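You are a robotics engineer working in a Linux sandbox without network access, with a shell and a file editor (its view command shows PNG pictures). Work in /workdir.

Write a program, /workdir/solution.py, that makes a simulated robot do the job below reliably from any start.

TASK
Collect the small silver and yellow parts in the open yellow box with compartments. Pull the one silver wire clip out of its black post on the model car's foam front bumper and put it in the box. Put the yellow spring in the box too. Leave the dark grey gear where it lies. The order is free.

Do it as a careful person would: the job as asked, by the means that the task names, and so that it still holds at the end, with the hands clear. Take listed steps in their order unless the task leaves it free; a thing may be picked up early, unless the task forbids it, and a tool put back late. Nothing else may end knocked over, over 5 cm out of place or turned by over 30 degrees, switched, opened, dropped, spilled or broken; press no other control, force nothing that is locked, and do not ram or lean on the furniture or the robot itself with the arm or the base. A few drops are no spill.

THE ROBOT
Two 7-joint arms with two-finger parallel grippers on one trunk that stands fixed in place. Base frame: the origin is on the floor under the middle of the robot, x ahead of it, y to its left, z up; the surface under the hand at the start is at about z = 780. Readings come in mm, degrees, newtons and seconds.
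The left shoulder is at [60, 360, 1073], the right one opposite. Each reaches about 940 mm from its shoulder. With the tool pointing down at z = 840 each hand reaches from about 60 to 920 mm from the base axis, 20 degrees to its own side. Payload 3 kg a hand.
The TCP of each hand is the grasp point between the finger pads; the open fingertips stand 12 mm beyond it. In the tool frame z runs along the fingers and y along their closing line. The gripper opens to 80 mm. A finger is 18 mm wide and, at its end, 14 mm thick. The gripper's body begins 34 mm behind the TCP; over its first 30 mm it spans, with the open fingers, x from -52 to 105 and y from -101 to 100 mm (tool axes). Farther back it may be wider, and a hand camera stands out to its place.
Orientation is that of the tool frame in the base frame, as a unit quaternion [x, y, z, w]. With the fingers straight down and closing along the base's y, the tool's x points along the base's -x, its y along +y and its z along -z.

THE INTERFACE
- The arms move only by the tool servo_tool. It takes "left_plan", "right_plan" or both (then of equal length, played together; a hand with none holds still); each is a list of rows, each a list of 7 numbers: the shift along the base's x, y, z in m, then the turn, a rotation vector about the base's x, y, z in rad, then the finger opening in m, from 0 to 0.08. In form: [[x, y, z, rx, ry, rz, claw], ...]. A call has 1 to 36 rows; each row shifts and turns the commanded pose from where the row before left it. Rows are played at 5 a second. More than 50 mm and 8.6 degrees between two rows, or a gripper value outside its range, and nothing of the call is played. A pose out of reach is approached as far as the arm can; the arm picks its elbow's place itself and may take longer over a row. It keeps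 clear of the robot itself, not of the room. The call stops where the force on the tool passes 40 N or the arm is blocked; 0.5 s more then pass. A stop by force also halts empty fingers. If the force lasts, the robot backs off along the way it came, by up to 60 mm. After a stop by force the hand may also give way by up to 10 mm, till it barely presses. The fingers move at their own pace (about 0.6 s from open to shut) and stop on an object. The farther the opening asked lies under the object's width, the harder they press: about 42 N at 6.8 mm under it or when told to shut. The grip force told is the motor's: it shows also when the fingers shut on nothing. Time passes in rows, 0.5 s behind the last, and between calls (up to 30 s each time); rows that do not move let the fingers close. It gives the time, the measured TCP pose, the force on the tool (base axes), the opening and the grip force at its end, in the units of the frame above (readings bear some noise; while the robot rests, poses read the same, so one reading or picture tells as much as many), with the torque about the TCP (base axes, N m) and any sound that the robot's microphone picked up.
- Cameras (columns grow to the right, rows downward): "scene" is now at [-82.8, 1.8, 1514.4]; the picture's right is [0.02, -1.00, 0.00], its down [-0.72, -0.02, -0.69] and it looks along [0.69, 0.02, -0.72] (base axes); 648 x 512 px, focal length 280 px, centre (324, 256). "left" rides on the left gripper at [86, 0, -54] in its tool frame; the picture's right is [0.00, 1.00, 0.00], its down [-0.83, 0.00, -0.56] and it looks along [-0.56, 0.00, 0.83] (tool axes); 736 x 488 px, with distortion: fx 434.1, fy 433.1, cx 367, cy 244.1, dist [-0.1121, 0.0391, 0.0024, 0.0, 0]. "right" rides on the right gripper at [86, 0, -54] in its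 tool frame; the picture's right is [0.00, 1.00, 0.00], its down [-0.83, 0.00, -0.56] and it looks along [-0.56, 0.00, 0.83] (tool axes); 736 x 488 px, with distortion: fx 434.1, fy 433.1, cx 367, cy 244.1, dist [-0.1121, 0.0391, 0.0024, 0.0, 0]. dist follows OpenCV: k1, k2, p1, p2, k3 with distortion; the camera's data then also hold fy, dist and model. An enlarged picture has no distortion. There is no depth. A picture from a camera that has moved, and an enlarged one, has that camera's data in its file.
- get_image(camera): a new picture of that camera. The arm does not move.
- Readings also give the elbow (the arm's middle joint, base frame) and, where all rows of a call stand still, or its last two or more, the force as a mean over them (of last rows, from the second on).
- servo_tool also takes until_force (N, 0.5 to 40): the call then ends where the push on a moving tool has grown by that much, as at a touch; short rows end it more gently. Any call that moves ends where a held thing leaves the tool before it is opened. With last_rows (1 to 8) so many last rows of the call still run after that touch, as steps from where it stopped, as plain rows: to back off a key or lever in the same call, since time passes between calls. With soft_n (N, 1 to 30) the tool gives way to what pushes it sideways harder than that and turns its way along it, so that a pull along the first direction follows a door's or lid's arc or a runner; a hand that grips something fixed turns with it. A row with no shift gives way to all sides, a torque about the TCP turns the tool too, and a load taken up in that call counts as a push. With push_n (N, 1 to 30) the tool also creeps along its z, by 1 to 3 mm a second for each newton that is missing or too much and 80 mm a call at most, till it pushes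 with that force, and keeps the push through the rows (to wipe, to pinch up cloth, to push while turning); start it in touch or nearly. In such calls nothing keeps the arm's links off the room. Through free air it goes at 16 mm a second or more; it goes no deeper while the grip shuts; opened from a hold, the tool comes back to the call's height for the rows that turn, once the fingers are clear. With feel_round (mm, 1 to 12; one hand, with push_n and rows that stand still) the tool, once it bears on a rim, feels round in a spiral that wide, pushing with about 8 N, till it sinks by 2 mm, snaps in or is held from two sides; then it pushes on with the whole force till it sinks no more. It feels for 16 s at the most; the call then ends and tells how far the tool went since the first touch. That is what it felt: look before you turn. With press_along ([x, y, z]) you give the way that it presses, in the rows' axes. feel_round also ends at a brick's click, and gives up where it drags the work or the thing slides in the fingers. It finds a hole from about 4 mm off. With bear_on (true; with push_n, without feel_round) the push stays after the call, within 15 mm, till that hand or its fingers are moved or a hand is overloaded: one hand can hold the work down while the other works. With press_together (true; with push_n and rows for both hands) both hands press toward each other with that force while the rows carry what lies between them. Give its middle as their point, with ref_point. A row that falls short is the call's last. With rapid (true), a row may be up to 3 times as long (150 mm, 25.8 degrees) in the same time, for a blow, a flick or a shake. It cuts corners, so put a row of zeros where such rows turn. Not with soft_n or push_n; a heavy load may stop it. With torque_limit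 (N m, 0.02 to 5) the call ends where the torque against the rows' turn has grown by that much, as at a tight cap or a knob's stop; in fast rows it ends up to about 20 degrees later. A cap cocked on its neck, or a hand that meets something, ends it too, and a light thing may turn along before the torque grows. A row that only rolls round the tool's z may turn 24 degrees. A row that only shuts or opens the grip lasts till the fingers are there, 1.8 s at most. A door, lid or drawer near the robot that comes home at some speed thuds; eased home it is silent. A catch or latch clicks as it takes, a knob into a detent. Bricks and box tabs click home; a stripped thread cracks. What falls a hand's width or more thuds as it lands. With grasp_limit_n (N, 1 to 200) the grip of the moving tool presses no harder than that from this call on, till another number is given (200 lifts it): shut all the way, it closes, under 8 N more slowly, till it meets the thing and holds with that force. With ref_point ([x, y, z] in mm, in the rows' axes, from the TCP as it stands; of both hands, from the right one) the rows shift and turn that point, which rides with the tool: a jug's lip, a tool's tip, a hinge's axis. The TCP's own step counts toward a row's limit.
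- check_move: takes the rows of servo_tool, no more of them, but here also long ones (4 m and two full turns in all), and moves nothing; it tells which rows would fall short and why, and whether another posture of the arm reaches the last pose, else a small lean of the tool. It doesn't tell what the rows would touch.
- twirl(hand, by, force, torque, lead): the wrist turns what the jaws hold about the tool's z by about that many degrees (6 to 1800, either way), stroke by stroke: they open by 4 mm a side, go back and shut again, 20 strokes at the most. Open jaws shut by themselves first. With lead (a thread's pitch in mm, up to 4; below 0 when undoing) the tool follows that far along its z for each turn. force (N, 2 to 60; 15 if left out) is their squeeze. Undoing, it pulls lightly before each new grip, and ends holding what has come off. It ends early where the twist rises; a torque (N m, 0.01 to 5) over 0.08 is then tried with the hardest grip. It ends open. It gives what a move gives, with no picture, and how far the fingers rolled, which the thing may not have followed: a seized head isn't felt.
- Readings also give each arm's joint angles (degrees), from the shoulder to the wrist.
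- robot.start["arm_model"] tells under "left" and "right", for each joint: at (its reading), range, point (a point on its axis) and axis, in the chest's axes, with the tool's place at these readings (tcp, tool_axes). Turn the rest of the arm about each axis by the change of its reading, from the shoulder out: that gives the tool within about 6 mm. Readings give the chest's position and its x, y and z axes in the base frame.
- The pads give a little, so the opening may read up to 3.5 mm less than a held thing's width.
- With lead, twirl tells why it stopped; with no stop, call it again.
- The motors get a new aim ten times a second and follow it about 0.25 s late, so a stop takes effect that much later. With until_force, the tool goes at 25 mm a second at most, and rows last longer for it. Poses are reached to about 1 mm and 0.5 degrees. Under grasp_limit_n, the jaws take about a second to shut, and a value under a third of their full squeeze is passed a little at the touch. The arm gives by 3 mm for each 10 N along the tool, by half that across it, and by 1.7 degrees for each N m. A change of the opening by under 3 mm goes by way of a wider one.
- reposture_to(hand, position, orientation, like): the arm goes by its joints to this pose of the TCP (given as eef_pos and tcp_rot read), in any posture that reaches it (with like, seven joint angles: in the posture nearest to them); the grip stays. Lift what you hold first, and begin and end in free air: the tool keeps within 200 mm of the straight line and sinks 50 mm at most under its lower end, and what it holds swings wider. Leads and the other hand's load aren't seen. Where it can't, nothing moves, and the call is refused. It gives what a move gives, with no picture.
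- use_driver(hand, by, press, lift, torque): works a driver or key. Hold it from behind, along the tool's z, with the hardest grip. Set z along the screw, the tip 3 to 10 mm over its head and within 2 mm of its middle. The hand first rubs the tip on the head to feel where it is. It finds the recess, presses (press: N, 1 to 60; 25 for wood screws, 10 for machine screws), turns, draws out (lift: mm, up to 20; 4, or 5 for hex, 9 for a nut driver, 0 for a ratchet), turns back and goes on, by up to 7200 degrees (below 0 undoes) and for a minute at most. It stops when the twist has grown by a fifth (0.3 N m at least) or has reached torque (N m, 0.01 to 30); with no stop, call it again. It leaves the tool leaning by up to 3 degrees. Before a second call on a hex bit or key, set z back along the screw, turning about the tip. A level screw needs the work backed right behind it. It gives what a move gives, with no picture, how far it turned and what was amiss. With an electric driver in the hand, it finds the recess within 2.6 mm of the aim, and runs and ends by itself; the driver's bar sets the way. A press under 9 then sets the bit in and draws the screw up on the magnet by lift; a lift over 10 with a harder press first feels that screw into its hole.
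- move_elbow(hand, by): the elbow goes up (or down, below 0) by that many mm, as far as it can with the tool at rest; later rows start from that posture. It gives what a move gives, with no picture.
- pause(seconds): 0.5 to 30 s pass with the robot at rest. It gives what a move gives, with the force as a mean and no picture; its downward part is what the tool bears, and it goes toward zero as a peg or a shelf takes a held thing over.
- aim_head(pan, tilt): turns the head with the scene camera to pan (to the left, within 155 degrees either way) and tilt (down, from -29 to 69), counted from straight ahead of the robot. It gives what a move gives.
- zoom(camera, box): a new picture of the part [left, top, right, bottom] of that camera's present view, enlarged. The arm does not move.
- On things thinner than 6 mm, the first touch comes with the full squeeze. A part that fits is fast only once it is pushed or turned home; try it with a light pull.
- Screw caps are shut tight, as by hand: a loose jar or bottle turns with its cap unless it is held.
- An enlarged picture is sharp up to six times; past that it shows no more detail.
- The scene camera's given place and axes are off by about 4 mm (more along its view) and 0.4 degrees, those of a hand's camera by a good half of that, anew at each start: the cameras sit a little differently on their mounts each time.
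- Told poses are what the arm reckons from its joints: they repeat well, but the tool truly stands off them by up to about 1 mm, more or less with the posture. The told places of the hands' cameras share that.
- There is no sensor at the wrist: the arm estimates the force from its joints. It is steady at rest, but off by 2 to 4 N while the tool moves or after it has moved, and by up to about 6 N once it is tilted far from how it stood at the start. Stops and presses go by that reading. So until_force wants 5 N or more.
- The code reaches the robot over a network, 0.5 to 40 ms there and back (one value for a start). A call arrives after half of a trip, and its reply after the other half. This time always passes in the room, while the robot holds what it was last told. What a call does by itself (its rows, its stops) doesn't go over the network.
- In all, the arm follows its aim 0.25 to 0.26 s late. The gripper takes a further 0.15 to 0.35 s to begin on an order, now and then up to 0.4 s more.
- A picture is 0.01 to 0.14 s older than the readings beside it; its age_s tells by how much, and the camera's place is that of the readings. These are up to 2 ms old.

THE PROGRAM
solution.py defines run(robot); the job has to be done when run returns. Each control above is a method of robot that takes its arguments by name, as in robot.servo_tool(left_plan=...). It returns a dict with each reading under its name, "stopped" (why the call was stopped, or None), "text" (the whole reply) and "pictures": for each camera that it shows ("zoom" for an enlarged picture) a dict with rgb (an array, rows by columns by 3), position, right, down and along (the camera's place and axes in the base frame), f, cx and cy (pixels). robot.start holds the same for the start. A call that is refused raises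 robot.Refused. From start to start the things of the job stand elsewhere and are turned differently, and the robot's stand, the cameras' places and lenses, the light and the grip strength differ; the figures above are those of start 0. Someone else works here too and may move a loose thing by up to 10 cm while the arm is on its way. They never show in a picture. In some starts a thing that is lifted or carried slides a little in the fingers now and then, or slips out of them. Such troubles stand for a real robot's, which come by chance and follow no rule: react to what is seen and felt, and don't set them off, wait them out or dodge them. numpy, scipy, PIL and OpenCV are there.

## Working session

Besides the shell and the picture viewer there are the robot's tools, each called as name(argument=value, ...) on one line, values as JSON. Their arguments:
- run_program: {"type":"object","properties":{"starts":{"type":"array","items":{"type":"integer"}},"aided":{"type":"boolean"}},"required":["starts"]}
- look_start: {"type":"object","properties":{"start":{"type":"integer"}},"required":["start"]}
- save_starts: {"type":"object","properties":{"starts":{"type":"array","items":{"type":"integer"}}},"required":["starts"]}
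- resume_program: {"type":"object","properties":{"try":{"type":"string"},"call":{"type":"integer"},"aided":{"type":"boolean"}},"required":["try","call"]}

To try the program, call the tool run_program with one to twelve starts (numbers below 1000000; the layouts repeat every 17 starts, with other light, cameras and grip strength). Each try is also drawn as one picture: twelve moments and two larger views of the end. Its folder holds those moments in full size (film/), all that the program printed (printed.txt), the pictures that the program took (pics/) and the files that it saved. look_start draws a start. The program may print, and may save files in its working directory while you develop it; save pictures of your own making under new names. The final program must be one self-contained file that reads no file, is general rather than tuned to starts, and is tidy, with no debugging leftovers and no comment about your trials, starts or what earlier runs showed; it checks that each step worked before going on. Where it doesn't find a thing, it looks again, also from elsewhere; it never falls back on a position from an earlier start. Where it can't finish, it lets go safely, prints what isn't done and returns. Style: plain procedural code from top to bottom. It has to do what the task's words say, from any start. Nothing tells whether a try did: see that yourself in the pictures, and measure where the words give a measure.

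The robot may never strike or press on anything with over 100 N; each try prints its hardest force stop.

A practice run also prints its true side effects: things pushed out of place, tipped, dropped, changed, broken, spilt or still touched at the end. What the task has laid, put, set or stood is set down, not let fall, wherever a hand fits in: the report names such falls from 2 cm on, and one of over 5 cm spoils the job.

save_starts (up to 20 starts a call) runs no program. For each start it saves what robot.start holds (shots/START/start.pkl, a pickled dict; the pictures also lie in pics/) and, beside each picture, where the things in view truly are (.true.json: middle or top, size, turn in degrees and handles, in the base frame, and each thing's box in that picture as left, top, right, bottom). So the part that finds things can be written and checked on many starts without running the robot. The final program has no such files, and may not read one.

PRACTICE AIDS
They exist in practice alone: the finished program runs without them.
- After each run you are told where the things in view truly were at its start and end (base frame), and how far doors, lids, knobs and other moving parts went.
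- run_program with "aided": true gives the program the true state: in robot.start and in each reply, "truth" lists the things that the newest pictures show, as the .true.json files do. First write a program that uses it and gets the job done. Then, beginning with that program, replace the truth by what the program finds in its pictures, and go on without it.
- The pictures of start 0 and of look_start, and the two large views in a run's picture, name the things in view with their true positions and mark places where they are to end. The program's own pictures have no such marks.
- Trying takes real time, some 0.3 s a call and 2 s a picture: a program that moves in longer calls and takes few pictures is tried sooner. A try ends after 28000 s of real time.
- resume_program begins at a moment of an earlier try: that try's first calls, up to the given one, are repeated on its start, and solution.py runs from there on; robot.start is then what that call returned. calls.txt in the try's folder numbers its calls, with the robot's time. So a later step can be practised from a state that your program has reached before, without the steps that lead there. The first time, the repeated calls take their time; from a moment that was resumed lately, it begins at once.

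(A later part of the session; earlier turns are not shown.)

run_program(starts=[89,90,91,92,93,94,95,96,97,98,99,100], aided=false)

```text
start 89: the program ran to its end; ended at 116 s after 85 calls; force stops 0; side effects: none; picture: runs/065_start89/film.png
truly, at the start (base frame, mm): front left body pad middle [790.0, 187.0, 922.0], turned to -0.0 degrees (shut -12.0, open 12.0); body clip middle [786.0, 187.0, 912.0], turned -90.0 degrees; parts tray middle [344.0, -124.0, 795.0], turned -2.0 degrees; shock spring middle [520.0, -110.0, 802.0], turned -90.0 degrees; rear left body pad middle [750.0, -284.0, 955.0], turned to -0.0 degrees (shut -12.0, open 12.0); rear left wheel nut middle [700.0, -226.0, 880.0], turned -90.0 degrees; rear left wheel hub middle [712.0, -226.0, 880.0], turned to 0.0 degrees (shut 0.0, open 360.0); rear left wheel middle [722.0, -226.0, 880.0], turned -90.0 degrees; rear left tyre warmer middle [721.0, -226.0, 879.0], turned -90.0 degrees; pinion gear middle [460.0, -210.0, 787.0], turned -90.0 degrees; dry grass stalk middle [647.0, -298.0, 784.0], turned -112.0 degrees; leaf crumb middle [715.0, -196.0, 784.0], turned -112.0 degrees; leaf crumb middle [721.0, -237.0, 784.0], turned -112.0 degrees; left battery strap middle [803.0, -115.0, 881.0], turned to -0.0 degrees (shut 0.0, open 100.0); battery pack middle [803.0, -120.0, 867.0], turned -90.0 degrees; black battery plug middle [788.0, -54.0, 888.0], turned -90.0 degrees
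truly, at the end (base frame, mm): front left body pad middle [790.0, 187.0, 922.0], turned to 1.0 degrees (shut -12.0, open 12.0); body clip middle [387.0, -161.0, 785.0], turned 176.0 degrees; parts tray middle [344.0, -124.0, 795.0], turned -2.0 degrees; shock spring middle [337.0, -102.0, 806.0], turned -32.0 degrees; hex driver middle [697.0, -534.0, 792.0], turned 4.0 degrees; hex driver middle [700.0, -502.0, 792.0], turned 1.0 degrees; wheel wrench middle [660.0, -610.0, 793.0], turned -6.0 degrees; microfibre cloth middle [461.0, 829.0, 783.0], its own corners [[284.0, 987.0, 783.0], [305.0, 664.0, 784.0], [628.0, 678.0, 783.0], [607.0, 1000.0, 785.0]], 100% lying open; hex driver middle [703.0, -470.0, 792.0], turned -2.0 degrees; sponge middle [710.0, 510.0, 796.0]
truly, parts that move: front left body pad turns from -12 (shut) to 12 (open) degrees: -0 at the start, -0 to 1 on the way, 1 at the end; rear left body pad turns from -12 (shut) to 12 (open) degrees: -0 at the start, -0 to -0 on the way, -0 at the end; rear left wheel hub turns from 0 (shut) to 360 (open) degrees: 0 at the start, 0 to 0 on the way, 0 at the end; left battery strap turns from 0 (shut) to 100 (open) degrees: -0 at the start, -0 to -0 on the way, -0 at the end; front left wheel hub turns from 0 (shut) to 360 (open) degrees: -0 at the start, -0 to -0 on the way, -0 at the end; front left steering knuckle turns from -18 (shut) to 18 (open) degrees: 0 at the start, 0 to 0 on the way, 0 at the end; motor fan rotor turns from 0 (shut) to 360 (open) degrees: 0 at the start, 0 to 0 on the way, -0 at the end; middle body pad turns from -4 (shut) to 44 (open) degrees: -0 at the start, -0 to -0 on the way, -0 at the end

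start 90: the program ran to its end; ended at 128 s after 85 calls; force stops 0; side effects: none; picture: runs/065_start90/film.png
truly, at the start (base frame, mm): front left body pad middle [790.0, 137.0, 922.0], turned to -0.0 degrees (shut -12.0, open 12.0); body clip middle [786.0, 137.0, 912.0], turned -90.0 degrees; parts tray middle [342.0, -80.0, 795.0], turned -154.0 degrees; shock spring middle [520.0, -160.0, 802.0], turned -90.0 degrees; rear left wheel nut middle [700.0, -276.0, 880.0], turned -90.0 degrees; rear left body pad middle [750.0, -334.0, 955.0], turned to -0.0 degrees (shut -12.0, open 12.0); rear left wheel hub middle [711.0, -276.0, 880.0], turned to 0.0 degrees (shut 0.0, open 360.0); rear left wheel middle [722.0, -276.0, 880.0], turned -90.0 degrees; front left wheel nut middle [700.0, 54.0, 880.0], turned -90.0 degrees; rear left tyre warmer middle [721.0, -276.0, 879.0], turned -90.0 degrees; front left wheel hub middle [712.0, 54.0, 880.0], turned to -0.0 degrees (shut 0.0, open 360.0); front left wheel middle [722.0, 54.0, 880.0], turned -90.0 degrees; front left tyre warmer middle [722.0, 54.0, 879.0], turned -90.0 degrees; front left steering knuckle middle [732.0, 54.0, 882.0], turned to 0.0 degrees (shut -18.0, open 18.0); pinion gear middle [460.0, -260.0, 787.0], turned -90.0 degrees; dusting brush middle [730.0, 340.0, 791.0], turned -4.0 degrees
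truly, at the end (base frame, mm): front left body pad middle [790.0, 137.0, 922.0], turned to -0.0 degrees (shut -12.0, open 12.0); body clip middle [302.0, -67.0, 785.0], turned 122.0 degrees; parts tray middle [342.0, -80.0, 795.0], turned -154.0 degrees; shock spring middle [358.0, -97.0, 806.0], turned -5.0 degrees; microfibre cloth middle [461.0, 779.0, 783.0], its own corners [[284.0, 937.0, 783.0], [305.0, 614.0, 784.0], [628.0, 628.0, 783.0], [607.0, 950.0, 785.0]], 100% lying open; hex driver middle [697.0, -584.0, 792.0], turned 4.0 degrees; hex driver middle [700.0, -552.0, 792.0], turned 1.0 degrees; hex driver middle [703.0, -520.0, 792.0], turned -2.0 degrees; wheel wrench middle [660.0, -660.0, 793.0], turned -6.0 degrees; pinion gear middle [460.0, -260.0, 787.0], turned -90.0 degrees; sponge middle [710.0, 460.0, 796.0]
truly, parts that move: front left body pad turns from -12 (shut) to 12 (open) degrees: -0 at the start, -0.1 to -0 on the way, -0 at the end; rear left body pad turns from -12 (shut) to 12 (open) degrees: -0 at the start, -0 to -0 on the way, -0 at the end; rear left wheel hub turns from 0 (shut) to 360 (open) degrees: 0 at the start, 0 to 0 on the way, 0 at the end; front left wheel hub turns from 0 (shut) to 360 (open) degrees: -0 at the start, -0 to -0 on the way, -0 at the end; front left steering knuckle turns from -18 (shut) to 18 (open) degrees: 0 at the start, 0 to 0 on the way, 0 at the end; left battery strap turns from 0 (shut) to 100 (open) degrees: -0 at the start, -0 to -0 on the way, -0 at the end; motor fan rotor turns from 0 (shut) to 360 (open) degrees: 0 at the start, 0 to 0 on the way, 0 at the end; front right body pad turns from -12 (shut) to 12 (open) degrees: -0 at the start, -0 to -0 on the way, -0 at the end

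start 91: the program ran to its end; ended at 168 s after 143 calls; force stops 0; side effects: none; picture: runs/065_start91/film.png
truly, at the start (base frame, mm): front left body pad middle [790.0, 87.0, 922.0], turned to -0.0 degrees (shut -12.0, open 12.0); body clip middle [786.0, 87.0, 912.0], turned -90.0 degrees; parts tray middle [343.0, -147.0, 795.0], turned 38.0 degrees; shock spring middle [520.0, -210.0, 802.0], turned -90.0 degrees; rear left body pad middle [750.0, -384.0, 955.0], turned to -0.0 degrees (shut -12.0, open 12.0); rear left wheel nut middle [700.0, -326.0, 880.0], turned -90.0 degrees; rear left wheel hub middle [711.0, -326.0, 880.0], turned to 0.0 degrees (shut 0.0, open 360.0); rear left wheel middle [722.0, -326.0, 880.0], turned -90.0 degrees; rear left tyre warmer middle [721.0, -326.0, 879.0], turned -90.0 degrees; black battery plug middle [788.0, -154.0, 888.0], turned -90.0 degrees; left battery strap middle [803.0, -215.0, 881.0], turned to -0.0 degrees (shut 0.0, open 100.0); black battery lead middle [836.0, -131.0, 923.0]; battery pack middle [803.0, -220.0, 867.0], turned -90.0 degrees; motor fan rotor middle [779.0, -100.0, 876.0], turned to 0.0 degrees (shut 0.0, open 360.0); front left wheel nut middle [700.0, 4.0, 880.0], turned -90.0 degrees; front left wheel hub middle [712.0, 4.0, 880.0], turned to -0.0 degrees (shut 0.0, open 360.0)
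truly, at the end (base frame, mm): front left body pad middle [790.0, 87.0, 922.0], turned to 1.3 degrees (shut -12.0, open 12.0); body clip middle [393.0, -146.0, 788.0], turned 32.0 degrees; parts tray middle [343.0, -147.0, 795.0], turned 38.0 degrees; shock spring middle [325.0, -135.0, 806.0], turned -82.0 degrees; microfibre cloth middle [461.0, 729.0, 783.0], its own corners [[284.0, 887.0, 783.0], [305.0, 564.0, 784.0], [628.0, 578.0, 783.0], [607.0, 900.0, 785.0]], 100% lying open; pinion gear middle [460.0, -310.0, 787.0], turned -90.0 degrees; hex driver middle [703.0, -570.0, 792.0], turned -2.0 degrees; hex driver middle [700.0, -602.0, 792.0], turned 1.0 degrees; hex driver middle [697.0, -634.0, 792.0], turned 4.0 degrees; wheel wrench middle [660.0, -710.0, 793.0], turned -6.0 degrees; rear left wheel nut middle [700.0, -326.0, 880.0], turned -90.0 degrees
truly, parts that move: front left body pad turns from -12 (shut) to 12 (open) degrees: -0 at the start, -0 to 1.3 on the way, 1.3 at the end; rear left body pad turns from -12 (shut) to 12 (open) degrees: -0 at the start, -0 to -0 on the way, -0 at the end; rear left wheel hub turns from 0 (shut) to 360 (open) degrees: 0 at the start, 0 to 0 on the way, 0 at the end; left battery strap turns from 0 (shut) to 100 (open) degrees: -0 at the start, -0 to -0 on the way, -0 at the end; motor fan rotor turns from 0 (shut) to 360 (open) degrees: 0 at the start, 0 to 0 on the way, 0 at the end; front left wheel hub turns from 0 (shut) to 360 (open) degrees: -0 at the start, -0 to -0 on the way, -0 at the end; front left steering knuckle turns from -18 (shut) to 18 (open) degrees: 0 at the start, 0 to 0 on the way, 0 at the end; middle body pad turns from -4 (shut) to 44 (open) degrees: -0 at the start, -0 to -0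 on the way, -0 at the end

start 92: the program ran to its end; ended at 111 s after 84 calls; force stops 0; side effects: none; picture: runs/065_start92/film.png
truly, at the start (base frame, mm): front left body pad middle [790.0, 137.0, 922.0], turned to -0.0 degrees (shut -12.0, open 12.0); body clip middle [786.0, 137.0, 912.0], turned -90.0 degrees; parts tray middle [471.0, 72.0, 795.0], turned -14.0 degrees; shock spring middle [520.0, -160.0, 802.0], turned -90.0 degrees; rear left wheel nut middle [700.0, -276.0, 880.0], turned -90.0 degrees; rear left wheel hub middle [712.0, -276.0, 880.0], turned to 0.0 degrees (shut 0.0, open 360.0); rear left wheel middle [722.0, -276.0, 880.0], turned -90.0 degrees; rear left tyre warmer middle [722.0, -276.0, 879.0], turned -90.0 degrees; pinion gear middle [460.0, -260.0, 787.0], turned -90.0 degrees; black battery plug middle [789.0, -104.0, 888.0], turned -90.0 degrees; front left wheel nut middle [700.0, 54.0, 880.0], turned -90.0 degrees; front left wheel hub middle [712.0, 54.0, 880.0], turned to -0.0 degrees (shut 0.0, open 360.0); motor fan rotor middle [779.0, -50.0, 876.0], turned to 0.0 degrees (shut 0.0, open 360.0); left battery strap middle [804.0, -165.0, 881.0], turned to -0.0 degrees (shut 0.0, open 100.0); front left wheel middle [722.0, 54.0, 880.0], turned -90.0 degrees; front left tyre warmer middle [722.0, 54.0, 879.0], turned -90.0 degrees
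truly, at the end (base frame, mm): body clip middle [509.0, 26.0, 785.0], turned 167.0 degrees; parts tray middle [471.0, 72.0, 795.0], turned -14.0 degrees; shock spring middle [469.0, 92.0, 806.0], turned -43.0 degrees; microfibre cloth middle [461.0, 779.0, 783.0], its own corners [[284.0, 937.0, 783.0], [305.0, 614.0, 784.0], [627.0, 628.0, 783.0], [607.0, 950.0, 785.0]], 100% lying open; hex driver middle [697.0, -584.0, 792.0], turned 4.0 degrees; hex driver middle [700.0, -552.0, 792.0], turned 1.0 degrees; hex driver middle [703.0, -520.0, 792.0], turned -2.0 degrees; wheel wrench middle [660.0, -660.0, 793.0], turned -6.0 degrees; pinion gear middle [460.0, -260.0, 787.0], turned -90.0 degrees; sponge middle [710.0, 460.0, 796.0]
truly, parts that move: front left body pad turns from -12 (shut) to 12 (open) degrees: -0 at the start, -0 to -0 on the way, -0 at the end; rear left wheel hub turns from 0 (shut) to 360 (open) degrees: 0 at the start, 0 to 0 on the way, 0 at the end; front left wheel hub turns from 0 (shut) to 360 (open) degrees: -0 at the start, -0 to -0 on the way, -0 at the end; motor fan rotor turns from 0 (shut) to 360 (open) degrees: 0 at the start, 0 to 0 on the way, 0 at the end; left battery strap turns from 0 (shut) to 100 (open) degrees: -0 at the start, -0 to -0 on the way, -0 at the end; front left steering knuckle turns from -18 (shut) to 18 (open) degrees: 0 at the start, 0 to 0 on the way, 0 at the end; car power button slides from 0 (shut) to 2 (open) mm: -0 at the start, -0 to -0 on the way, -0 at the end; front right body pad turns from -12 (shut) to 12 (open) degrees: -0 at the start, -0 to -0 on the way, -0 at the end

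start 93: the program ran to its end; ended at 151 s after 110 calls; force stops 0; side effects: none; picture: runs/065_start93/film.png
truly, at the start (base frame, mm): front left body pad middle [790.0, 137.0, 922.0], turned to -0.0 degrees (shut -12.0, open 12.0); body clip middle [786.0, 137.0, 912.0], turned -90.0 degrees; parts tray middle [351.0, 63.0, 795.0], turned -159.0 degrees; shock spring middle [520.0, -160.0, 802.0], turned -90.0 degrees; pinion gear middle [460.0, -260.0, 787.0], turned -90.0 degrees; rear left wheel nut middle [700.0, -276.0, 880.0], turned -90.0 degrees; rear left wheel hub middle [711.0, -276.0, 880.0], turned to 0.0 degrees (shut 0.0, open 360.0); front left wheel nut middle [700.0, 54.0, 880.0], turned -90.0 degrees; rear left wheel middle [722.0, -276.0, 880.0], turned -90.0 degrees; front left wheel hub middle [712.0, 54.0, 880.0], turned to -0.0 degrees (shut 0.0, open 360.0); rear left tyre warmer middle [721.0, -276.0, 879.0], turned -90.0 degrees; front left wheel middle [722.0, 54.0, 880.0], turned -90.0 degrees; front left tyre warmer middle [722.0, 54.0, 879.0], turned -90.0 degrees; rear left body pad middle [750.0, -334.0, 955.0], turned to -0.0 degrees (shut -12.0, open 12.0); front left steering knuckle middle [732.0, 54.0, 882.0], turned to 0.0 degrees (shut -18.0, open 18.0); dusting brush middle [730.0, 340.0, 791.0], turned -4.0 degrees
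truly, at the end (base frame, mm): front left body pad middle [790.0, 137.0, 922.0], turned to 2.3 degrees (shut -12.0, open 12.0); body clip middle [347.0, 108.0, 785.0], turned 33.0 degrees; parts tray middle [351.0, 63.0, 795.0], turned -159.0 degrees; shock spring middle [308.0, 79.0, 797.0], turned 21.0 degrees; microfibre cloth middle [461.0, 779.0, 783.0], its own corners [[284.0, 937.0, 783.0], [305.0, 614.0, 784.0], [628.0, 628.0, 783.0], [607.0, 950.0, 785.0]], 100% lying open; hex driver middle [697.0, -584.0, 792.0], turned 4.0 degrees; hex driver middle [700.0, -552.0, 792.0], turned 1.0 degrees; hex driver middle [703.0, -520.0, 792.0], turned -2.0 degrees; wheel wrench middle [660.0, -660.0, 793.0], turned -6.0 degrees; pinion gear middle [460.0, -260.0, 787.0], turned -90.0 degrees; sponge middle [710.0, 460.0, 796.0]
truly, parts that move: front left body pad turns from -12 (shut) to 12 (open) degrees: -0 at the start, -0 to 2.3 on the way, 2.3 at the end; rear left wheel hub turns from 0 (shut) to 360 (open) degrees: 0 at the start, 0 to 0 on the way, 0 at the end; front left wheel hub turns from 0 (shut) to 360 (open) degrees: -0 at the start, -0 to -0 on the way, -0 at the end; rear left body pad turns from -12 (shut) to 12 (open) degrees: -0 at the start, -0 to -0 on the way, -0 at the end; front left steering knuckle turns from -18 (shut) to 18 (open) degrees: 0 at the start, 0 to 0 on the way, 0 at the end; left battery strap turns from 0 (shut) to 100 (open) degrees: -0 at the start, -0 to -0 on the way, -0 at the end; motor fan rotor turns from 0 (shut) to 360 (open) degrees: 0 at the start, 0 to 0 on the way, -0 at the end; middle body pad turns from -4 (shut) to 44 (open) degrees: -0 at the start, -0 to -0 on the way, -0 at the end

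start 94: the program ran to its end; ended at 149 s after 112 calls; force stops 0; side effects: none; picture: runs/065_start94/film.png
truly, at the start (base frame, mm): front left body pad middle [740.0, 187.0, 922.0], turned to -0.0 degrees (shut -12.0, open 12.0); body clip middle [736.0, 187.0, 912.0], turned -90.0 degrees; parts tray middle [389.0, 305.0, 795.0], turned -29.0 degrees; shock spring middle [470.0, -110.0, 802.0], turned -90.0 degrees; black battery lead middle [786.0, -31.0, 923.0]; rear left body pad middle [700.0, -284.0, 955.0], turned to -0.0 degrees (shut -12.0, open 12.0); black battery plug middle [738.0, -54.0, 888.0], turned -90.0 degrees; left battery strap middle [753.0, -115.0, 881.0], turned to -0.0 degrees (shut 0.0, open 100.0); rear left wheel nut middle [650.0, -226.0, 880.0], turned -90.0 degrees; rear left wheel hub middle [662.0, -226.0, 880.0], turned to 0.0 degrees (shut 0.0, open 360.0); motor fan rotor middle [729.0, 0.0, 876.0], turned to 0.0 degrees (shut 0.0, open 360.0); rear left wheel middle [672.0, -226.0, 880.0], turned -90.0 degrees; rear left tyre warmer middle [671.0, -226.0, 879.0], turned -90.0 degrees; battery pack middle [753.0, -120.0, 867.0], turned -90.0 degrees; red battery lead middle [825.0, -43.0, 911.0]; red battery plug middle [818.0, -54.0, 888.0], turned -90.0 degrees
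truly, at the end (base frame, mm): front left body pad middle [740.0, 186.0, 922.0], turned to 12.0 degrees (shut -12.0, open 12.0); body clip middle [409.0, 249.0, 785.0], turned 141.0 degrees; parts tray middle [389.0, 305.0, 795.0], turned -29.0 degrees; shock spring middle [394.0, 330.0, 806.0], turned -90.0 degrees; socket screw middle [354.0, 362.0, 786.0], turned 82.0 degrees; socket screw middle [409.0, 355.0, 786.0], turned 152.0 degrees; hex driver middle [647.0, -534.0, 792.0], turned 4.0 degrees; hex driver middle [650.0, -502.0, 792.0], turned 1.0 degrees; wheel wrench middle [610.0, -610.0, 793.0], turned -6.0 degrees; hex driver middle [653.0, -470.0, 792.0], turned -2.0 degrees; socket screw middle [457.0, 324.0, 786.0], turned -25.0 degrees; socket screw middle [351.0, 293.0, 786.0], turned 37.0 degrees; microfibre cloth middle [411.0, 829.0, 783.0], its own corners [[234.0, 987.0, 783.0], [255.0, 664.0, 784.0], [578.0, 678.0, 783.0], [557.0, 1000.0, 785.0]], 100% lying open; sponge middle [660.0, 510.0, 796.0]; socket screw middle [405.0, 284.0, 786.0], turned 132.0 degrees; socket screw middle [434.0, 271.0, 786.0], turned -14.0 degrees
truly, parts that move: front left body pad turns from -12 (shut) to 12 (open) degrees: -0 at the start, -0 to 12 on the way, 12 at the end; rear left body pad turns from -12 (shut) to 12 (open) degrees: -0 at the start, -0 to -0 on the way, -0 at the end; left battery strap turns from 0 (shut) to 100 (open) degrees: -0 at the start, -0 to -0 on the way, -0 at the end; rear left wheel hub turns from 0 (shut) to 360 (open) degrees: 0 at the start, 0 to 0 on the way, 0 at the end; motor fan rotor turns from 0 (shut) to 360 (open) degrees: 0 at the start, 0 to 0 on the way, 0 at the end; front left wheel hub turns from 0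 (shut) to 360 (open) degrees: -0 at the start, -0 to -0 on the way, -0 at the end; front left steering knuckle turns from -18 (shut) to 18 (open) degrees: 0 at the start, 0 to 0 on the way, 0 at the end; middle body pad turns from -4 (shut) to 44 (open) degrees: -0 at the start, -0 to -0 on the way, -0 at the end

start 95: the program ran to its end; ended at 108 s after 84 calls; force stops 0; side effects: none; picture: runs/065_start95/film.png
truly, at the start (base frame, mm): front left body pad middle [790.0, 87.0, 922.0], turned to -0.0 degrees (shut -12.0, open 12.0); body clip middle [786.0, 87.0, 912.0], turned -90.0 degrees; parts tray middle [391.0, 5.0, 795.0], turned 128.0 degrees; shock spring middle [520.0, -210.0, 802.0], turned -90.0 degrees; rear left body pad middle [750.0, -384.0, 955.0], turned to -0.0 degrees (shut -12.0, open 12.0); rear left wheel nut middle [700.0, -326.0, 880.0], turned -90.0 degrees; rear left wheel hub middle [711.0, -326.0, 880.0], turned to 0.0 degrees (shut 0.0, open 360.0); rear left wheel middle [722.0, -326.0, 880.0], turned -90.0 degrees; rear left tyre warmer middle [721.0, -326.0, 879.0], turned -90.0 degrees; black battery plug middle [788.0, -154.0, 888.0], turned -90.0 degrees; left battery strap middle [803.0, -215.0, 881.0], turned to -0.0 degrees (shut 0.0, open 100.0); battery pack middle [803.0, -220.0, 867.0], turned -90.0 degrees; pinion gear middle [460.0, -310.0, 787.0], turned -90.0 degrees; black battery lead middle [836.0, -131.0, 923.0]; motor fan rotor middle [779.0, -100.0, 876.0], turned to 0.0 degrees (shut 0.0, open 360.0); leaf crumb middle [715.0, -296.0, 784.0], turned -112.0 degrees
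truly, at the end (base frame, mm): front left body pad middle [790.0, 87.0, 922.0], turned to 1.1 degrees (shut -12.0, open 12.0); body clip middle [402.0, 40.0, 785.0], turned -142.0 degrees; parts tray middle [391.0, 5.0, 795.0], turned 128.0 degrees; shock spring middle [375.0, -16.0, 806.0], turned -71.0 degrees; microfibre cloth middle [461.0, 729.0, 783.0], its own corners [[284.0, 887.0, 783.0], [305.0, 564.0, 784.0], [628.0, 578.0, 783.0], [607.0, 900.0, 785.0]], 100% lying open; pinion gear middle [460.0, -310.0, 787.0], turned -90.0 degrees; hex driver middle [703.0, -570.0, 792.0], turned -2.0 degrees; hex driver middle [700.0, -602.0, 792.0], turned 1.0 degrees; hex driver middle [697.0, -634.0, 792.0], turned 4.0 degrees; wheel wrench middle [660.0, -710.0, 793.0], turned -6.0 degrees; rear left wheel nut middle [700.0, -326.0, 880.0], turned -90.0 degrees
truly, parts that move: front left body pad turns from -12 (shut) to 12 (open) degrees: -0 at the start, -0 to 1.4 on the way, 1.1 at the end; rear left body pad turns from -12 (shut) to 12 (open) degrees: -0 at the start, -0 to -0 on the way, -0 at the end; rear left wheel hub turns from 0 (shut) to 360 (open) degrees: 0 at the start, 0 to 0 on the way, 0 at the end; left battery strap turns from 0 (shut) to 100 (open) degrees: -0 at the start, -0 to -0 on the way, -0 at the end; motor fan rotor turns from 0 (shut) to 360 (open) degrees: 0 at the start, 0 to 0 on the way, 0 at the end; front left wheel hub turns from 0 (shut) to 360 (open) degrees: -0 at the start, -0 to -0 on the way, -0 at the end; front left steering knuckle turns from -18 (shut) to 18 (open) degrees: 0 at the start, 0 to 0 on the way, 0 at the end; middle body pad turns from -4 (shut) to 44 (open) degrees: -0 at the start, -0 to -0 on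 the way, -0 at the end

start 96: the program ran to its end; ended at 114 s after 85 calls; force stops 0; side effects: none; picture: runs/065_start96/film.png
truly, at the start (base frame, mm): front left body pad middle [790.0, 137.0, 922.0], turned to -0.0 degrees (shut -12.0, open 12.0); body clip middle [786.0, 137.0, 912.0], turned -90.0 degrees; parts tray middle [408.0, 225.0, 795.0], turned -19.0 degrees; shock spring middle [520.0, -160.0, 802.0], turned -90.0 degrees; rear left wheel nut middle [700.0, -276.0, 880.0], turned -90.0 degrees; rear left wheel hub middle [712.0, -276.0, 880.0], turned to 0.0 degrees (shut 0.0, open 360.0); rear left wheel middle [722.0, -276.0, 880.0], turned -90.0 degrees; rear left tyre warmer middle [722.0, -276.0, 879.0], turned -90.0 degrees; socket screw middle [471.0, 256.0, 786.0], turned -14.0 degrees; socket screw middle [459.0, 200.0, 786.0], turned -3.0 degrees; socket screw middle [428.0, 207.0, 786.0], turned 143.0 degrees; socket screw middle [419.0, 278.0, 786.0], turned 163.0 degrees; pinion gear middle [460.0, -260.0, 787.0], turned -90.0 degrees; black battery plug middle [789.0, -104.0, 888.0], turned -90.0 degrees; left battery strap middle [804.0, -165.0, 881.0], turned to -0.0 degrees (shut 0.0, open 100.0); battery pack middle [804.0, -170.0, 867.0], turned -90.0 degrees
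truly, at the end (base frame, mm): front left body pad middle [790.0, 137.0, 922.0], turned to -0.8 degrees (shut -12.0, open 12.0); body clip middle [440.0, 176.0, 785.0], turned 162.0 degrees; parts tray middle [408.0, 225.0, 795.0], turned -18.0 degrees; shock spring middle [409.0, 245.0, 806.0], turned -49.0 degrees; microfibre cloth middle [461.0, 779.0, 783.0], its own corners [[284.0, 937.0, 783.0], [305.0, 614.0, 784.0], [627.0, 628.0, 783.0], [607.0, 950.0, 785.0]], 100% lying open; hex driver middle [697.0, -584.0, 792.0], turned 4.0 degrees; hex driver middle [700.0, -552.0, 792.0], turned 1.0 degrees; hex driver middle [703.0, -520.0, 792.0], turned -2.0 degrees; socket screw middle [419.0, 278.0, 786.0], turned 163.0 degrees; socket screw middle [362.0, 275.0, 786.0], turned 93.0 degrees; wheel wrench middle [660.0, -660.0, 793.0], turned -6.0 degrees; pinion gear middle [460.0, -260.0, 787.0], turned -90.0 degrees; socket screw middle [471.0, 256.0, 786.0], turned -14.0 degrees; sponge middle [710.0, 460.0, 796.0]
truly, parts that move: front left body pad turns from -12 (shut) to 12 (open) degrees: -0 at the start, -0.8 to -0 on the way, -0.8 at the end; rear left wheel hub turns from 0 (shut) to 360 (open) degrees: 0 at the start, 0 to 0 on the way, 0 at the end; left battery strap turns from 0 (shut) to 100 (open) degrees: -0 at the start, -0 to -0 on the way, -0 at the end; motor fan rotor turns from 0 (shut) to 360 (open) degrees: 0 at the start, 0 to 0 on the way, 0 at the end; front left wheel hub turns from 0 (shut) to 360 (open) degrees: -0 at the start, -0 to -0 on the way, -0 at the end; front left steering knuckle turns from -18 (shut) to 18 (open) degrees: 0 at the start, 0 to 0 on the way, 0 at the end; middle body pad turns from -4 (shut) to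 44 (open) degrees: -0 at the start, -0 to -0 on the way, -0 at the end; car power button slides from 0 (shut) to 2 (open) mm: -0 at the start, -0 to -0 on the way, -0 at the end

start 97: the program ran to its end; ended at 198 s after 161 calls; force stops 0; side effects: none; picture: runs/065_start97/film.png
truly, at the start (base frame, mm): front left body pad middle [790.0, 87.0, 922.0], turned to -0.0 degrees (shut -12.0, open 12.0); body clip middle [786.0, 87.0, 912.0], turned -90.0 degrees; parts tray middle [428.0, -19.0, 795.0], turned -13.0 degrees; shock spring middle [520.0, -210.0, 802.0], turned -90.0 degrees; rear left wheel nut middle [700.0, -326.0, 880.0], turned -90.0 degrees; rear left body pad middle [750.0, -384.0, 955.0], turned to -0.0 degrees (shut -12.0, open 12.0); rear left wheel hub middle [712.0, -326.0, 880.0], turned to 0.0 degrees (shut 0.0, open 360.0); rear left wheel middle [722.0, -326.0, 880.0], turned -90.0 degrees; socket screw middle [433.0, 34.0, 786.0], turned 169.0 degrees; pinion gear middle [460.0, -310.0, 787.0], turned -90.0 degrees; rear left tyre warmer middle [722.0, -326.0, 879.0], turned -90.0 degrees; socket screw middle [487.0, 19.0, 786.0], turned -8.0 degrees; front left wheel nut middle [700.0, 4.0, 880.0], turned -90.0 degrees; front left wheel hub middle [712.0, 4.0, 880.0], turned to -0.0 degrees (shut 0.0, open 360.0); front left wheel middle [722.0, 4.0, 880.0], turned -90.0 degrees; front left tyre warmer middle [722.0, 4.0, 879.0], turned -90.0 degrees
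truly, at the end (base frame, mm): front left body pad middle [790.0, 87.0, 922.0], turned to 0.5 degrees (shut -12.0, open 12.0); body clip middle [462.0, -57.0, 788.0], turned -12.0 degrees; parts tray middle [428.0, -19.0, 795.0], turned -13.0 degrees; shock spring middle [426.0, 2.0, 806.0], turned -43.0 degrees; microfibre cloth middle [461.0, 729.0, 783.0], its own corners [[284.0, 887.0, 783.0], [305.0, 564.0, 784.0], [627.0, 578.0, 783.0], [607.0, 900.0, 785.0]], 100% lying open; pinion gear middle [460.0, -310.0, 787.0], turned -90.0 degrees; hex driver middle [703.0, -570.0, 792.0], turned -2.0 degrees; hex driver middle [700.0, -602.0, 792.0], turned 1.0 degrees; hex driver middle [697.0, -634.0, 792.0], turned 4.0 degrees; wheel wrench middle [660.0, -710.0, 793.0], turned -6.0 degrees; rear left wheel nut middle [700.0, -326.0, 880.0], turned -90.0 degrees
truly, parts that move: front left body pad turns from -12 (shut) to 12 (open) degrees: -0 at the start, -0 to 0.5 on the way, 0.5 at the end; rear left body pad turns from -12 (shut) to 12 (open) degrees: -0 at the start, -0 to -0 on the way, -0 at the end; rear left wheel hub turns from 0 (shut) to 360 (open) degrees: 0 at the start, 0 to 0 on the way, 0 at the end; front left wheel hub turns from 0 (shut) to 360 (open) degrees: -0 at the start, -0 to -0 on the way, -0 at the end; left battery strap turns from 0 (shut) to 100 (open) degrees: -0 at the start, -0 to -0 on the way, -0 at the end; front left steering knuckle turns from -18 (shut) to 18 (open) degrees: 0 at the start, 0 to 0 on the way, 0 at the end; motor fan rotor turns from 0 (shut) to 360 (open) degrees: 0 at the start, 0 to 0 on the way, -0 at the end; middle body pad turns from -4 (shut) to 44 (open) degrees: -0 at the start, -0 to -0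 on the way, -0 at the end

start 98: the program ran to its end; ended at 112 s after 85 calls; force stops 0; side effects: none; picture: runs/065_start98/film.png
truly, at the start (base frame, mm): front left body pad middle [840.0, 137.0, 922.0], turned to -0.0 degrees (shut -12.0, open 12.0); body clip middle [836.0, 137.0, 912.0], turned -90.0 degrees; parts tray middle [488.0, 160.0, 795.0], turned 118.0 degrees; shock spring middle [570.0, -160.0, 802.0], turned -90.0 degrees; socket screw middle [468.0, 213.0, 786.0], turned 134.0 degrees; socket screw middle [486.0, 186.0, 786.0], turned -81.0 degrees; socket screw middle [527.0, 149.0, 786.0], turned -176.0 degrees; socket screw middle [444.0, 129.0, 786.0], turned -60.0 degrees; socket screw middle [487.0, 92.0, 786.0], turned -131.0 degrees; front left wheel nut middle [750.0, 54.0, 880.0], turned -90.0 degrees; front left wheel hub middle [762.0, 54.0, 880.0], turned to -0.0 degrees (shut 0.0, open 360.0); rear left wheel nut middle [750.0, -276.0, 880.0], turned -90.0 degrees; pinion gear middle [510.0, -260.0, 787.0], turned -90.0 degrees; front left wheel middle [772.0, 54.0, 880.0], turned -90.0 degrees; rear left wheel hub middle [761.0, -276.0, 880.0], turned to 0.0 degrees (shut 0.0, open 360.0); front left tyre warmer middle [772.0, 54.0, 879.0], turned -90.0 degrees
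truly, at the end (base frame, mm): front left body pad middle [840.0, 137.0, 922.0], turned to -1.9 degrees (shut -12.0, open 12.0); body clip middle [498.0, 217.0, 785.0], turned -60.0 degrees; parts tray middle [488.0, 160.0, 795.0], turned 118.0 degrees; shock spring middle [470.0, 142.0, 806.0], turned -2.0 degrees; microfibre cloth middle [511.0, 779.0, 783.0], its own corners [[334.0, 937.0, 783.0], [355.0, 614.0, 784.0], [678.0, 628.0, 783.0], [657.0, 950.0, 785.0]], 100% lying open; hex driver middle [747.0, -584.0, 792.0], turned 4.0 degrees; hex driver middle [750.0, -552.0, 792.0], turned 1.0 degrees; pinion gear middle [510.0, -260.0, 787.0], turned -90.0 degrees; hex driver middle [753.0, -520.0, 792.0], turned -2.0 degrees
truly, parts that move: front left body pad turns from -12 (shut) to 12 (open) degrees: -0 at the start, -1.9 to -0 on the way, -1.9 at the end; front left wheel hub turns from 0 (shut) to 360 (open) degrees: -0 at the start, -0 to -0 on the way, -0 at the end; rear left wheel hub turns from 0 (shut) to 360 (open) degrees: 0 at the start, 0 to 0 on the way, 0 at the end; front left steering knuckle turns from -18 (shut) to 18 (open) degrees: 0 at the start, 0 to 0 on the way, 0 at the end; motor fan rotor turns from 0 (shut) to 360 (open) degrees: 0 at the start, 0 to 0 on the way, 0 at the end; middle body pad turns from -4 (shut) to 44 (open) degrees: -0 at the start, -0 to -0 on the way, -0 at the end; car power button slides from 0 (shut) to 2 (open) mm: -0 at the start, -0 to -0 on the way, -0 at the end; front right body pad turns from -12 (shut) to 12 (open) degrees: -0 at the start, -0 to -0 on the way, -0 at the end

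start 99: the program ran to its end; ended at 331 s after 238 calls; force stops 0; side effects: none; picture: runs/065_start99/film.png
truly, at the start (base frame, mm): front left body pad middle [790.0, 187.0, 922.0], turned to -0.0 degrees (shut -12.0, open 12.0); body clip middle [786.0, 187.0, 912.0], turned -90.0 degrees; parts tray middle [499.0, 105.0, 795.0], turned -84.0 degrees; shock spring middle [520.0, -110.0, 802.0], turned -90.0 degrees; rear left body pad middle [750.0, -284.0, 955.0], turned to -0.0 degrees (shut -12.0, open 12.0); rear left wheel nut middle [700.0, -226.0, 880.0], turned -90.0 degrees; rear left wheel hub middle [712.0, -226.0, 880.0], turned to 0.0 degrees (shut 0.0, open 360.0); rear left wheel middle [722.0, -226.0, 880.0], turned -90.0 degrees; rear left tyre warmer middle [721.0, -226.0, 879.0], turned -90.0 degrees; black battery plug middle [788.0, -54.0, 888.0], turned -90.0 degrees; black battery lead middle [836.0, -31.0, 923.0]; left battery strap middle [803.0, -115.0, 881.0], turned to -0.0 degrees (shut 0.0, open 100.0); motor fan rotor middle [779.0, 0.0, 876.0], turned to 0.0 degrees (shut 0.0, open 360.0); battery pack middle [803.0, -120.0, 867.0], turned -90.0 degrees; front left wheel nut middle [700.0, 104.0, 880.0], turned -90.0 degrees; front left wheel hub middle [712.0, 104.0, 880.0], turned to -0.0 degrees (shut 0.0, open 360.0)
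truly, at the end (base frame, mm): front left body pad middle [790.0, 187.0, 922.0], turned to -0.0 degrees (shut -12.0, open 12.0); body clip middle [476.0, 59.0, 788.0], turned -75.0 degrees; parts tray middle [499.0, 105.0, 795.0], turned -84.0 degrees; shock spring middle [470.0, 68.0, 797.0], turned 85.0 degrees; hex driver middle [697.0, -534.0, 792.0], turned 4.0 degrees; hex driver middle [700.0, -502.0, 792.0], turned 1.0 degrees; microfibre cloth middle [461.0, 829.0, 783.0], its own corners [[284.0, 987.0, 783.0], [305.0, 664.0, 784.0], [628.0, 678.0, 783.0], [607.0, 1000.0, 785.0]], 100% lying open; wheel wrench middle [660.0, -610.0, 793.0], turned -6.0 degrees; hex driver middle [703.0, -470.0, 792.0], turned -2.0 degrees; sponge middle [710.0, 510.0, 796.0]
truly, parts that move: front left body pad turns from -12 (shut) to 12 (open) degrees: -0 at the start, -0 to -0 on the way, -0 at the end; rear left body pad turns from -12 (shut) to 12 (open) degrees: -0 at the start, -0 to -0 on the way, -0 at the end; rear left wheel hub turns from 0 (shut) to 360 (open) degrees: 0 at the start, 0 to 0 on the way, 0 at the end; left battery strap turns from 0 (shut) to 100 (open) degrees: -0 at the start, -0 to -0 on the way, -0 at the end; motor fan rotor turns from 0 (shut) to 360 (open) degrees: 0 at the start, 0 to 0 on the way, -0 at the end; front left wheel hub turns from 0 (shut) to 360 (open) degrees: -0 at the start, -0 to -0 on the way, -0 at the end; front left steering knuckle turns from -18 (shut) to 18 (open) degrees: 0 at the start, 0 to 0 on the way, 0 at the end; middle body pad turns from -4 (shut) to 44 (open) degrees: -0 at the start, -0 to -0 on the way, -0 at the end

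start 100: the program ran to its end; ended at 113 s after 84 calls; force stops 0; side effects: none; picture: runs/065_start100/film.png
truly, at the start (base frame, mm): front left body pad middle [790.0, 137.0, 922.0], turned to -0.0 degrees (shut -12.0, open 12.0); body clip middle [786.0, 137.0, 912.0], turned -90.0 degrees; parts tray middle [389.0, 187.0, 795.0], turned -39.0 degrees; shock spring middle [520.0, -160.0, 802.0], turned -90.0 degrees; rear left body pad middle [750.0, -334.0, 955.0], turned to -0.0 degrees (shut -12.0, open 12.0); rear left wheel nut middle [700.0, -276.0, 880.0], turned -90.0 degrees; rear left wheel hub middle [711.0, -276.0, 880.0], turned to 0.0 degrees (shut 0.0, open 360.0); rear left wheel middle [722.0, -276.0, 880.0], turned -90.0 degrees; socket screw middle [417.0, 233.0, 786.0], turned 143.0 degrees; rear left tyre warmer middle [721.0, -276.0, 879.0], turned -90.0 degrees; socket screw middle [459.0, 194.0, 786.0], turned -34.0 degrees; socket screw middle [401.0, 163.0, 786.0], turned 122.0 degrees; black battery plug middle [788.0, -104.0, 888.0], turned -90.0 degrees; left battery strap middle [803.0, -165.0, 881.0], turned to -0.0 degrees (shut 0.0, open 100.0); battery pack middle [803.0, -170.0, 867.0], turned -90.0 degrees; black battery lead middle [836.0, -81.0, 923.0]
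truly, at the end (base frame, mm): body clip middle [404.0, 130.0, 785.0], turned 141.0 degrees; parts tray middle [389.0, 187.0, 795.0], turned -39.0 degrees; shock spring middle [398.0, 208.0, 806.0], turned -69.0 degrees; microfibre cloth middle [461.0, 779.0, 783.0], its own corners [[284.0, 937.0, 783.0], [305.0, 614.0, 784.0], [628.0, 628.0, 783.0], [607.0, 950.0, 785.0]], 100% lying open; hex driver middle [697.0, -584.0, 792.0], turned 4.0 degrees; hex driver middle [700.0, -552.0, 792.0], turned 1.0 degrees; hex driver middle [703.0, -520.0, 792.0], turned -2.0 degrees; wheel wrench middle [660.0, -660.0, 793.0], turned -6.0 degrees; pinion gear middle [460.0, -260.0, 787.0], turned -90.0 degrees; socket screw middle [364.0, 249.0, 786.0], turned 72.0 degrees; socket screw middle [417.0, 233.0, 786.0], turned 143.0 degrees; sponge middle [710.0, 460.0, 796.0]
truly, parts that move: front left body pad turns from -12 (shut) to 12 (open) degrees: -0 at the start, -0 to 1 on the way, 1 at the end; rear left body pad turns from -12 (shut) to 12 (open) degrees: -0 at the start, -0 to -0 on the way, -0 at the end; rear left wheel hub turns from 0 (shut) to 360 (open) degrees: 0 at the start, 0 to 0 on the way, 0 at the end; left battery strap turns from 0 (shut) to 100 (open) degrees: -0 at the start, -0 to -0 on the way, -0 at the end; motor fan rotor turns from 0 (shut) to 360 (open) degrees: 0 at the start, 0 to 0 on the way, -0 at the end; front left wheel hub turns from 0 (shut) to 360 (open) degrees: -0 at the start, -0 to -0 on the way, -0 at the end; front left steering knuckle turns from -18 (shut) to 18 (open) degrees: 0 at the start, 0 to 0 on the way, 0 at the end; car power button slides from 0 (shut) to 2 (open) mm: -0 at the start, -0 to -0 on the way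, -0 at the end
```

```bash
cd /workdir && python3 - <<'E'
import numpy as np
D={89:((344,-124,-2),(387,-161,785),(337,-102,806)),90:((342,-80,-154),(302,-67,785),(358,-97,806)),91:((343,-147,38),(393,-146,788),(325,-135,806)),92:((471,72,-14),(509,26,785),(469,92,806)),93:((351,63,-159),(347,108,785),(308,79,797)),94:((389,305,-29),(409,249,785),(394,330,806)),95:((391,5,128),(402,40,785),(375,-16,806)),96:((408,225,-18),(440,176,785),(409,245,806)),97:((428,-19,-13),(462,-57,788),(426,2,806)),98:((488,160,118),(498,217,785),(470,142,806)),99:((499,105,-84),(476,59,788),(470,68,797)),100:((389,187,-39),(404,130,785),(398,208,806))}
for s,(b,c,p) in D.items():
    a=np.radians(b[2]);R=np.array([[np.cos(a),np.sin(a)],[-np.sin(a),np.cos(a)]])
    print(s,'clip',np.round(R@(np.array(c[:2])-b[:2])),c[2],'spring',np.round(R@(np.array(p[:2])-b[:2])),p[2], repr(open(f'runs/065_start{s}/printed.txt').read()))
E
for s in 91 93 94 97 99; do echo "== $s"; ls runs/065_start$s/pics | grep png | sed 's/_zoom.png//' | tail -n +5| tr '\n' ' '; echo;  awk 'NR>=22 && NR<=112{printf "%s:%s(%s) ",$1,substr($4,1,2),$2}' runs/065_start$s/calls.txt; echo; done
```

```text
89 clip [ 44. -35.] 785 spring [-8. 22.] 806 ''
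90 clip [ 30. -29.] 785 spring [-7. 22.] 806 ''
91 clip [ 40. -30.] 788 spring [-7. 21.] 806 ''
92 clip [ 48. -35.] 785 spring [-7. 19.] 806 ''
93 clip [-12. -43.] 785 spring [ 34. -30.] 797 ''
94 clip [ 45. -39.] 785 spring [-8. 24.] 806 ''
95 clip [ 21. -30.] 785 spring [-7. 26.] 806 ''
96 clip [ 46. -37.] 785 spring [-5. 19.] 806 ''
97 clip [ 42. -29.] 788 spring [-7. 20.] 806 ''
98 clip [ 46. -36.] 785 spring [-7. 24.] 806 ''
99 clip [ 43. -28.] 788 spring [ 34. -33.] 797 ''
100 clip [ 48. -35.] 785 spring [-6. 22.] 806 ''
== 91
006 007 012 017 022 025 029 050 052 054 057 061 063 066 068 072 075 079 085 087 094 096 107 112 121 124 126 127 132 137 144 156 165 
22:se(31.0) 23:pa(32.0) 24:zo(32.0) 25:se(34.0) 26:se(35.9) 27:se(38.4) 28:se(39.9) 29:se(41.5) 30:se(43.0) 31:se(44.5) 32:se(46.8) 33:se(48.5) 34:ch(48.8) 35:se(51.0) 36:se(52.5) 37:se(54.4) 38:ch(54.5) 39:se(57.2) 40:pa(58.2) 41:zo(58.2) 42:pa(60.5) 43:zo(60.5) 44:pa(61.5) 45:zo(61.5) 46:pa(62.6) 47:zo(62.6) 48:ch(62.7) 49:se(63.6) 50:pa(64.6) 51:zo(64.7) 52:pa(66.8) 53:zo(66.8) 54:pa(67.9) 55:zo(67.9) 56:pa(68.9) 57:zo(69.0) 58:ch(69.0) 59:se(71.3) 60:pa(72.3) 61:zo(72.4) 62:pa(74.1) 63:zo(74.1) 64:ch(74.2) 65:se(75.3) 66:pa(76.3) 67:zo(76.3) 68:ch(76.5) 69:se(78.4) 70:se(81.1) 71:pa(82.2) 72:zo(82.2) 73:pa(83.5) 74:zo(83.5) 75:ch(83.6) 76:se(85.2) 77:se(86.1) 78:se(86.8) 79:pa(87.8) 80:zo(87.8) 81:pa(88.9) 82:zo(89.0) 83:ch(89.1) 84:se(91.0) 85:se(92.0) 86:se(94.9) 87:se(97.0) 88:se(101.2) 89:se(103.1) 90:pa(104.1) 91:zo(104.1) 92:ch(104.4) 93:se(107.7) 94:pa(108.7) 95:zo(108.8) 96:se(110.1) 97:se(112.6) 98:se(114.6) 99:se(116.7) 100:ch(116.7) 101:se(118.4) 102:pa(119.4) 103:zo(119.4) 104:pa(122.0) 105:zo(122.1) 106:se(127.6) 107:zo(127.7) 108:zo(127.9) 109:ch(128.1) 110:se(131.4) 111:pa(132.4) 112:zo(132.4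) 
== 93
006 007 012 015 020 024 027 049 051 054 055 060 065 072 090 091 096 101 108 121 130 
22:pa(28.3) 23:zo(28.3) 24:se(30.1) 25:se(32.1) 26:se(34.6) 27:se(36.1) 28:se(37.6) 29:se(39.2) 30:se(40.7) 31:se(43.0) 32:se(44.7) 33:ch(45.0) 34:se(50.3) 35:se(51.8) 36:se(53.8) 37:ch(53.8) 38:se(57.9) 39:pa(58.9) 40:zo(59.0) 41:pa(61.1) 42:zo(61.1) 43:se(65.3) 44:zo(65.3) 45:zo(65.6) 46:ch(65.7) 47:se(69.5) 48:pa(70.5) 49:zo(70.5) 50:ch(70.6) 51:se(72.6) 52:se(74.3) 53:pa(75.3) 54:zo(75.4) 55:ch(75.5) 56:se(77.1) 57:se(78.1) 58:se(78.9) 59:pa(79.9) 60:zo(79.9) 61:ch(80.1) 62:se(81.8) 63:se(82.7) 64:se(84.3) 65:se(85.6) 66:se(88.3) 67:se(89.6) 68:ch(89.7) 69:se(92.5) 70:se(94.0) 71:se(96.0) 72:se(97.3) 73:se(101.4) 74:zo(101.4) 75:zo(101.9) 76:ch(102.1) 77:se(106.0) 78:pa(107.0) 79:zo(107.0) 80:ch(107.2) 81:se(109.1) 82:se(111.1) 83:pa(112.1) 84:zo(112.1) 85:ch(112.3) 86:se(113.9) 87:se(114.8) 88:se(115.5) 89:pa(116.6) 90:zo(116.6) 91:ch(116.8) 92:se(118.5) 93:se(119.5) 94:se(122.0) 95:se(123.5) 96:se(126.1) 97:se(127.8) 98:ch(128.4) 99:se(132.9) 100:pa(133.9) 101:zo(134.0) 102:se(135.2) 103:se(137.7) 104:se(139.6) 105:se(141.5) 106:ch(141.6) 107:se(144.7) 108:pa(145.7) 109:zo(145.8) 110:se(151.4) 
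== 94
006 007 011 015 020 023 027 043 053 055 058 059 064 070 076 092 093 098 104 110 124 133 
22:pa(26.2) 23:zo(26.2) 24:se(28.1) 25:se(30.0) 26:se(32.5) 27:se(34.0) 28:se(35.5) 29:se(37.1) 30:se(38.6) 31:se(40.9) 32:se(42.6) 33:ch(42.9) 34:se(48.2) 35:pa(49.2) 36:zo(49.2) 37:se(50.4) 38:se(52.7) 39:se(54.5) 40:se(56.6) 41:ch(56.6) 42:se(61.7) 43:pa(62.8) 44:zo(62.8) 45:pa(64.8) 46:zo(64.8) 47:se(67.4) 48:zo(67.4) 49:zo(67.8) 50:ch(68.0) 51:se(73.5) 52:pa(74.5) 53:zo(74.5) 54:ch(74.6) 55:se(76.5) 56:se(78.3) 57:pa(79.3) 58:zo(79.3) 59:ch(79.5) 60:se(81.0) 61:se(81.9) 62:se(82.6) 63:pa(83.7) 64:zo(83.7) 65:ch(83.8) 66:se(85.6) 67:se(86.5) 68:se(88.0) 69:se(89.5) 70:se(92.1) 71:se(93.9) 72:se(95.4) 73:se(97.1) 74:se(98.4) 75:se(103.6) 76:zo(103.6) 77:zo(104.0) 78:ch(104.2) 79:se(109.7) 80:pa(110.7) 81:zo(110.7) 82:ch(110.9) 83:se(112.8) 84:se(114.7) 85:pa(115.8) 86:zo(115.8) 87:ch(116.0) 88:se(117.5) 89:se(118.4) 90:se(119.2) 91:pa(120.2) 92:zo(120.2) 93:ch(120.4) 94:se(122.6) 95:se(124.1) 96:se(125.4) 97:se(127.0) 98:se(129.3) 99:se(130.6) 100:ch(130.7) 101:se(135.2) 102:pa(136.3) 103:zo(136.3) 104:se(137.1) 105:se(139.8) 106:se(141.7) 107:se(143.3) 108:ch(143.3) 109:se(145.2) 110:pa(146.2) 111:zo(146.2) 112:se(149.4) 
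== 97
006 007 012 018 022 026 029 051 053 057 060 062 064 068 071 075 095 097 102 107 110 116 118 129 134 143 145 148 149 153 159 165 177 186 
22:se(32.5) 23:pa(33.5) 24:zo(33.5) 25:se(35.2) 26:se(37.1) 27:se(39.6) 28:se(41.1) 29:se(42.6) 30:se(44.2) 31:se(45.7) 32:se(48.0) 33:se(49.7) 34:ch(49.9) 35:se(52.3) 36:se(53.8) 37:se(55.7) 38:ch(55.7) 39:se(57.9) 40:pa(58.9) 41:zo(58.9) 42:pa(61.0) 43:zo(61.0) 44:ch(61.1) 45:se(62.0) 46:pa(63.0) 47:zo(63.0) 48:pa(65.2) 49:zo(65.2) 50:pa(66.3) 51:zo(66.3) 52:pa(67.4) 53:zo(67.4) 54:ch(67.5) 55:se(69.0) 56:pa(70.0) 57:zo(70.0) 58:pa(72.1) 59:zo(72.1) 60:ch(72.2) 61:se(73.5) 62:pa(74.5) 63:zo(74.5) 64:ch(74.7) 65:se(76.6) 66:se(78.5) 67:se(80.0) 68:se(83.0) 69:se(85.1) 70:se(89.0) 71:se(89.7) 72:se(93.6) 73:se(94.5) 74:se(96.2) 75:se(98.5) 76:ch(98.5) 77:se(100.5) 78:pa(101.5) 79:zo(101.5) 80:pa(103.8) 81:zo(103.8) 82:ch(103.9) 83:se(104.8) 84:pa(105.8) 85:zo(105.8) 86:ch(106.1) 87:se(107.8) 88:se(109.7) 89:pa(110.7) 90:zo(110.7) 91:pa(112.1) 92:zo(112.1) 93:ch(112.3) 94:se(113.8) 95:se(115.0) 96:se(115.7) 97:pa(116.7) 98:zo(116.7) 99:pa(117.8) 100:zo(117.9) 101:ch(118.1) 102:se(119.8) 103:se(120.9) 104:se(123.8) 105:se(126.1) 106:se(129.0) 107:se(130.9) 108:pa(131.9) 109:zo(131.9) 110:ch(132.2) 111:se(135.3) 112:pa(136.3) 
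== 99
006 007 012 015 020 024 027 049 051 053 055 060 062 064 067 071 073 078 099 101 106 126 128 132 151 153 158 163 166 172 174 184 189 198 200 202 203 208 213 219 233 234 238 244 250 263 273 
22:pa(28.3) 23:zo(28.4) 24:se(30.1) 25:se(32.0) 26:se(34.8) 27:se(36.3) 28:se(37.8) 29:se(39.4) 30:se(40.9) 31:se(43.2) 32:se(45.0) 33:ch(45.2) 34:se(47.4) 35:se(48.9) 36:se(50.8) 37:ch(50.9) 38:se(53.0) 39:pa(54.0) 40:zo(54.1) 41:pa(56.2) 42:zo(56.2) 43:pa(57.3) 44:zo(57.3) 45:pa(58.4) 46:zo(58.4) 47:ch(58.5) 48:se(59.4) 49:pa(60.5) 50:zo(60.5) 51:pa(62.8) 52:zo(62.8) 53:pa(63.9) 54:zo(63.9) 55:pa(65.0) 56:zo(65.0) 57:ch(65.1) 58:se(66.8) 59:pa(67.8) 60:zo(67.9) 61:pa(70.0) 62:zo(70.0) 63:ch(70.1) 64:se(70.8) 65:pa(71.8) 66:zo(71.9) 67:ch(72.2) 68:se(74.1) 69:se(77.6) 70:se(78.6) 71:se(81.5) 72:se(83.5) 73:se(87.9) 74:se(88.6) 75:se(90.1) 76:se(93.2) 77:se(95.2) 78:se(97.5) 79:ch(97.5) 80:se(101.3) 81:pa(102.3) 82:zo(102.3) 83:pa(104.6) 84:zo(104.6) 85:ch(104.7) 86:se(105.7) 87:pa(106.7) 88:zo(106.7) 89:ch(107.0) 90:se(108.9) 91:se(112.8) 92:se(113.8) 93:se(116.7) 94:se(118.5) 95:se(122.7) 96:se(123.4) 97:se(124.5) 98:se(128.0) 99:se(129.9) 100:se(132.2) 101:ch(132.3) 102:se(136.4) 103:pa(137.4) 104:zo(137.5) 105:pa(139.5) 106:zo(139.6) 107:ch(139.7) 108:se(140.6) 109:pa(141.6) 110:zo(141.7) 111:ch(142.0) 112:se(143.9) 
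```

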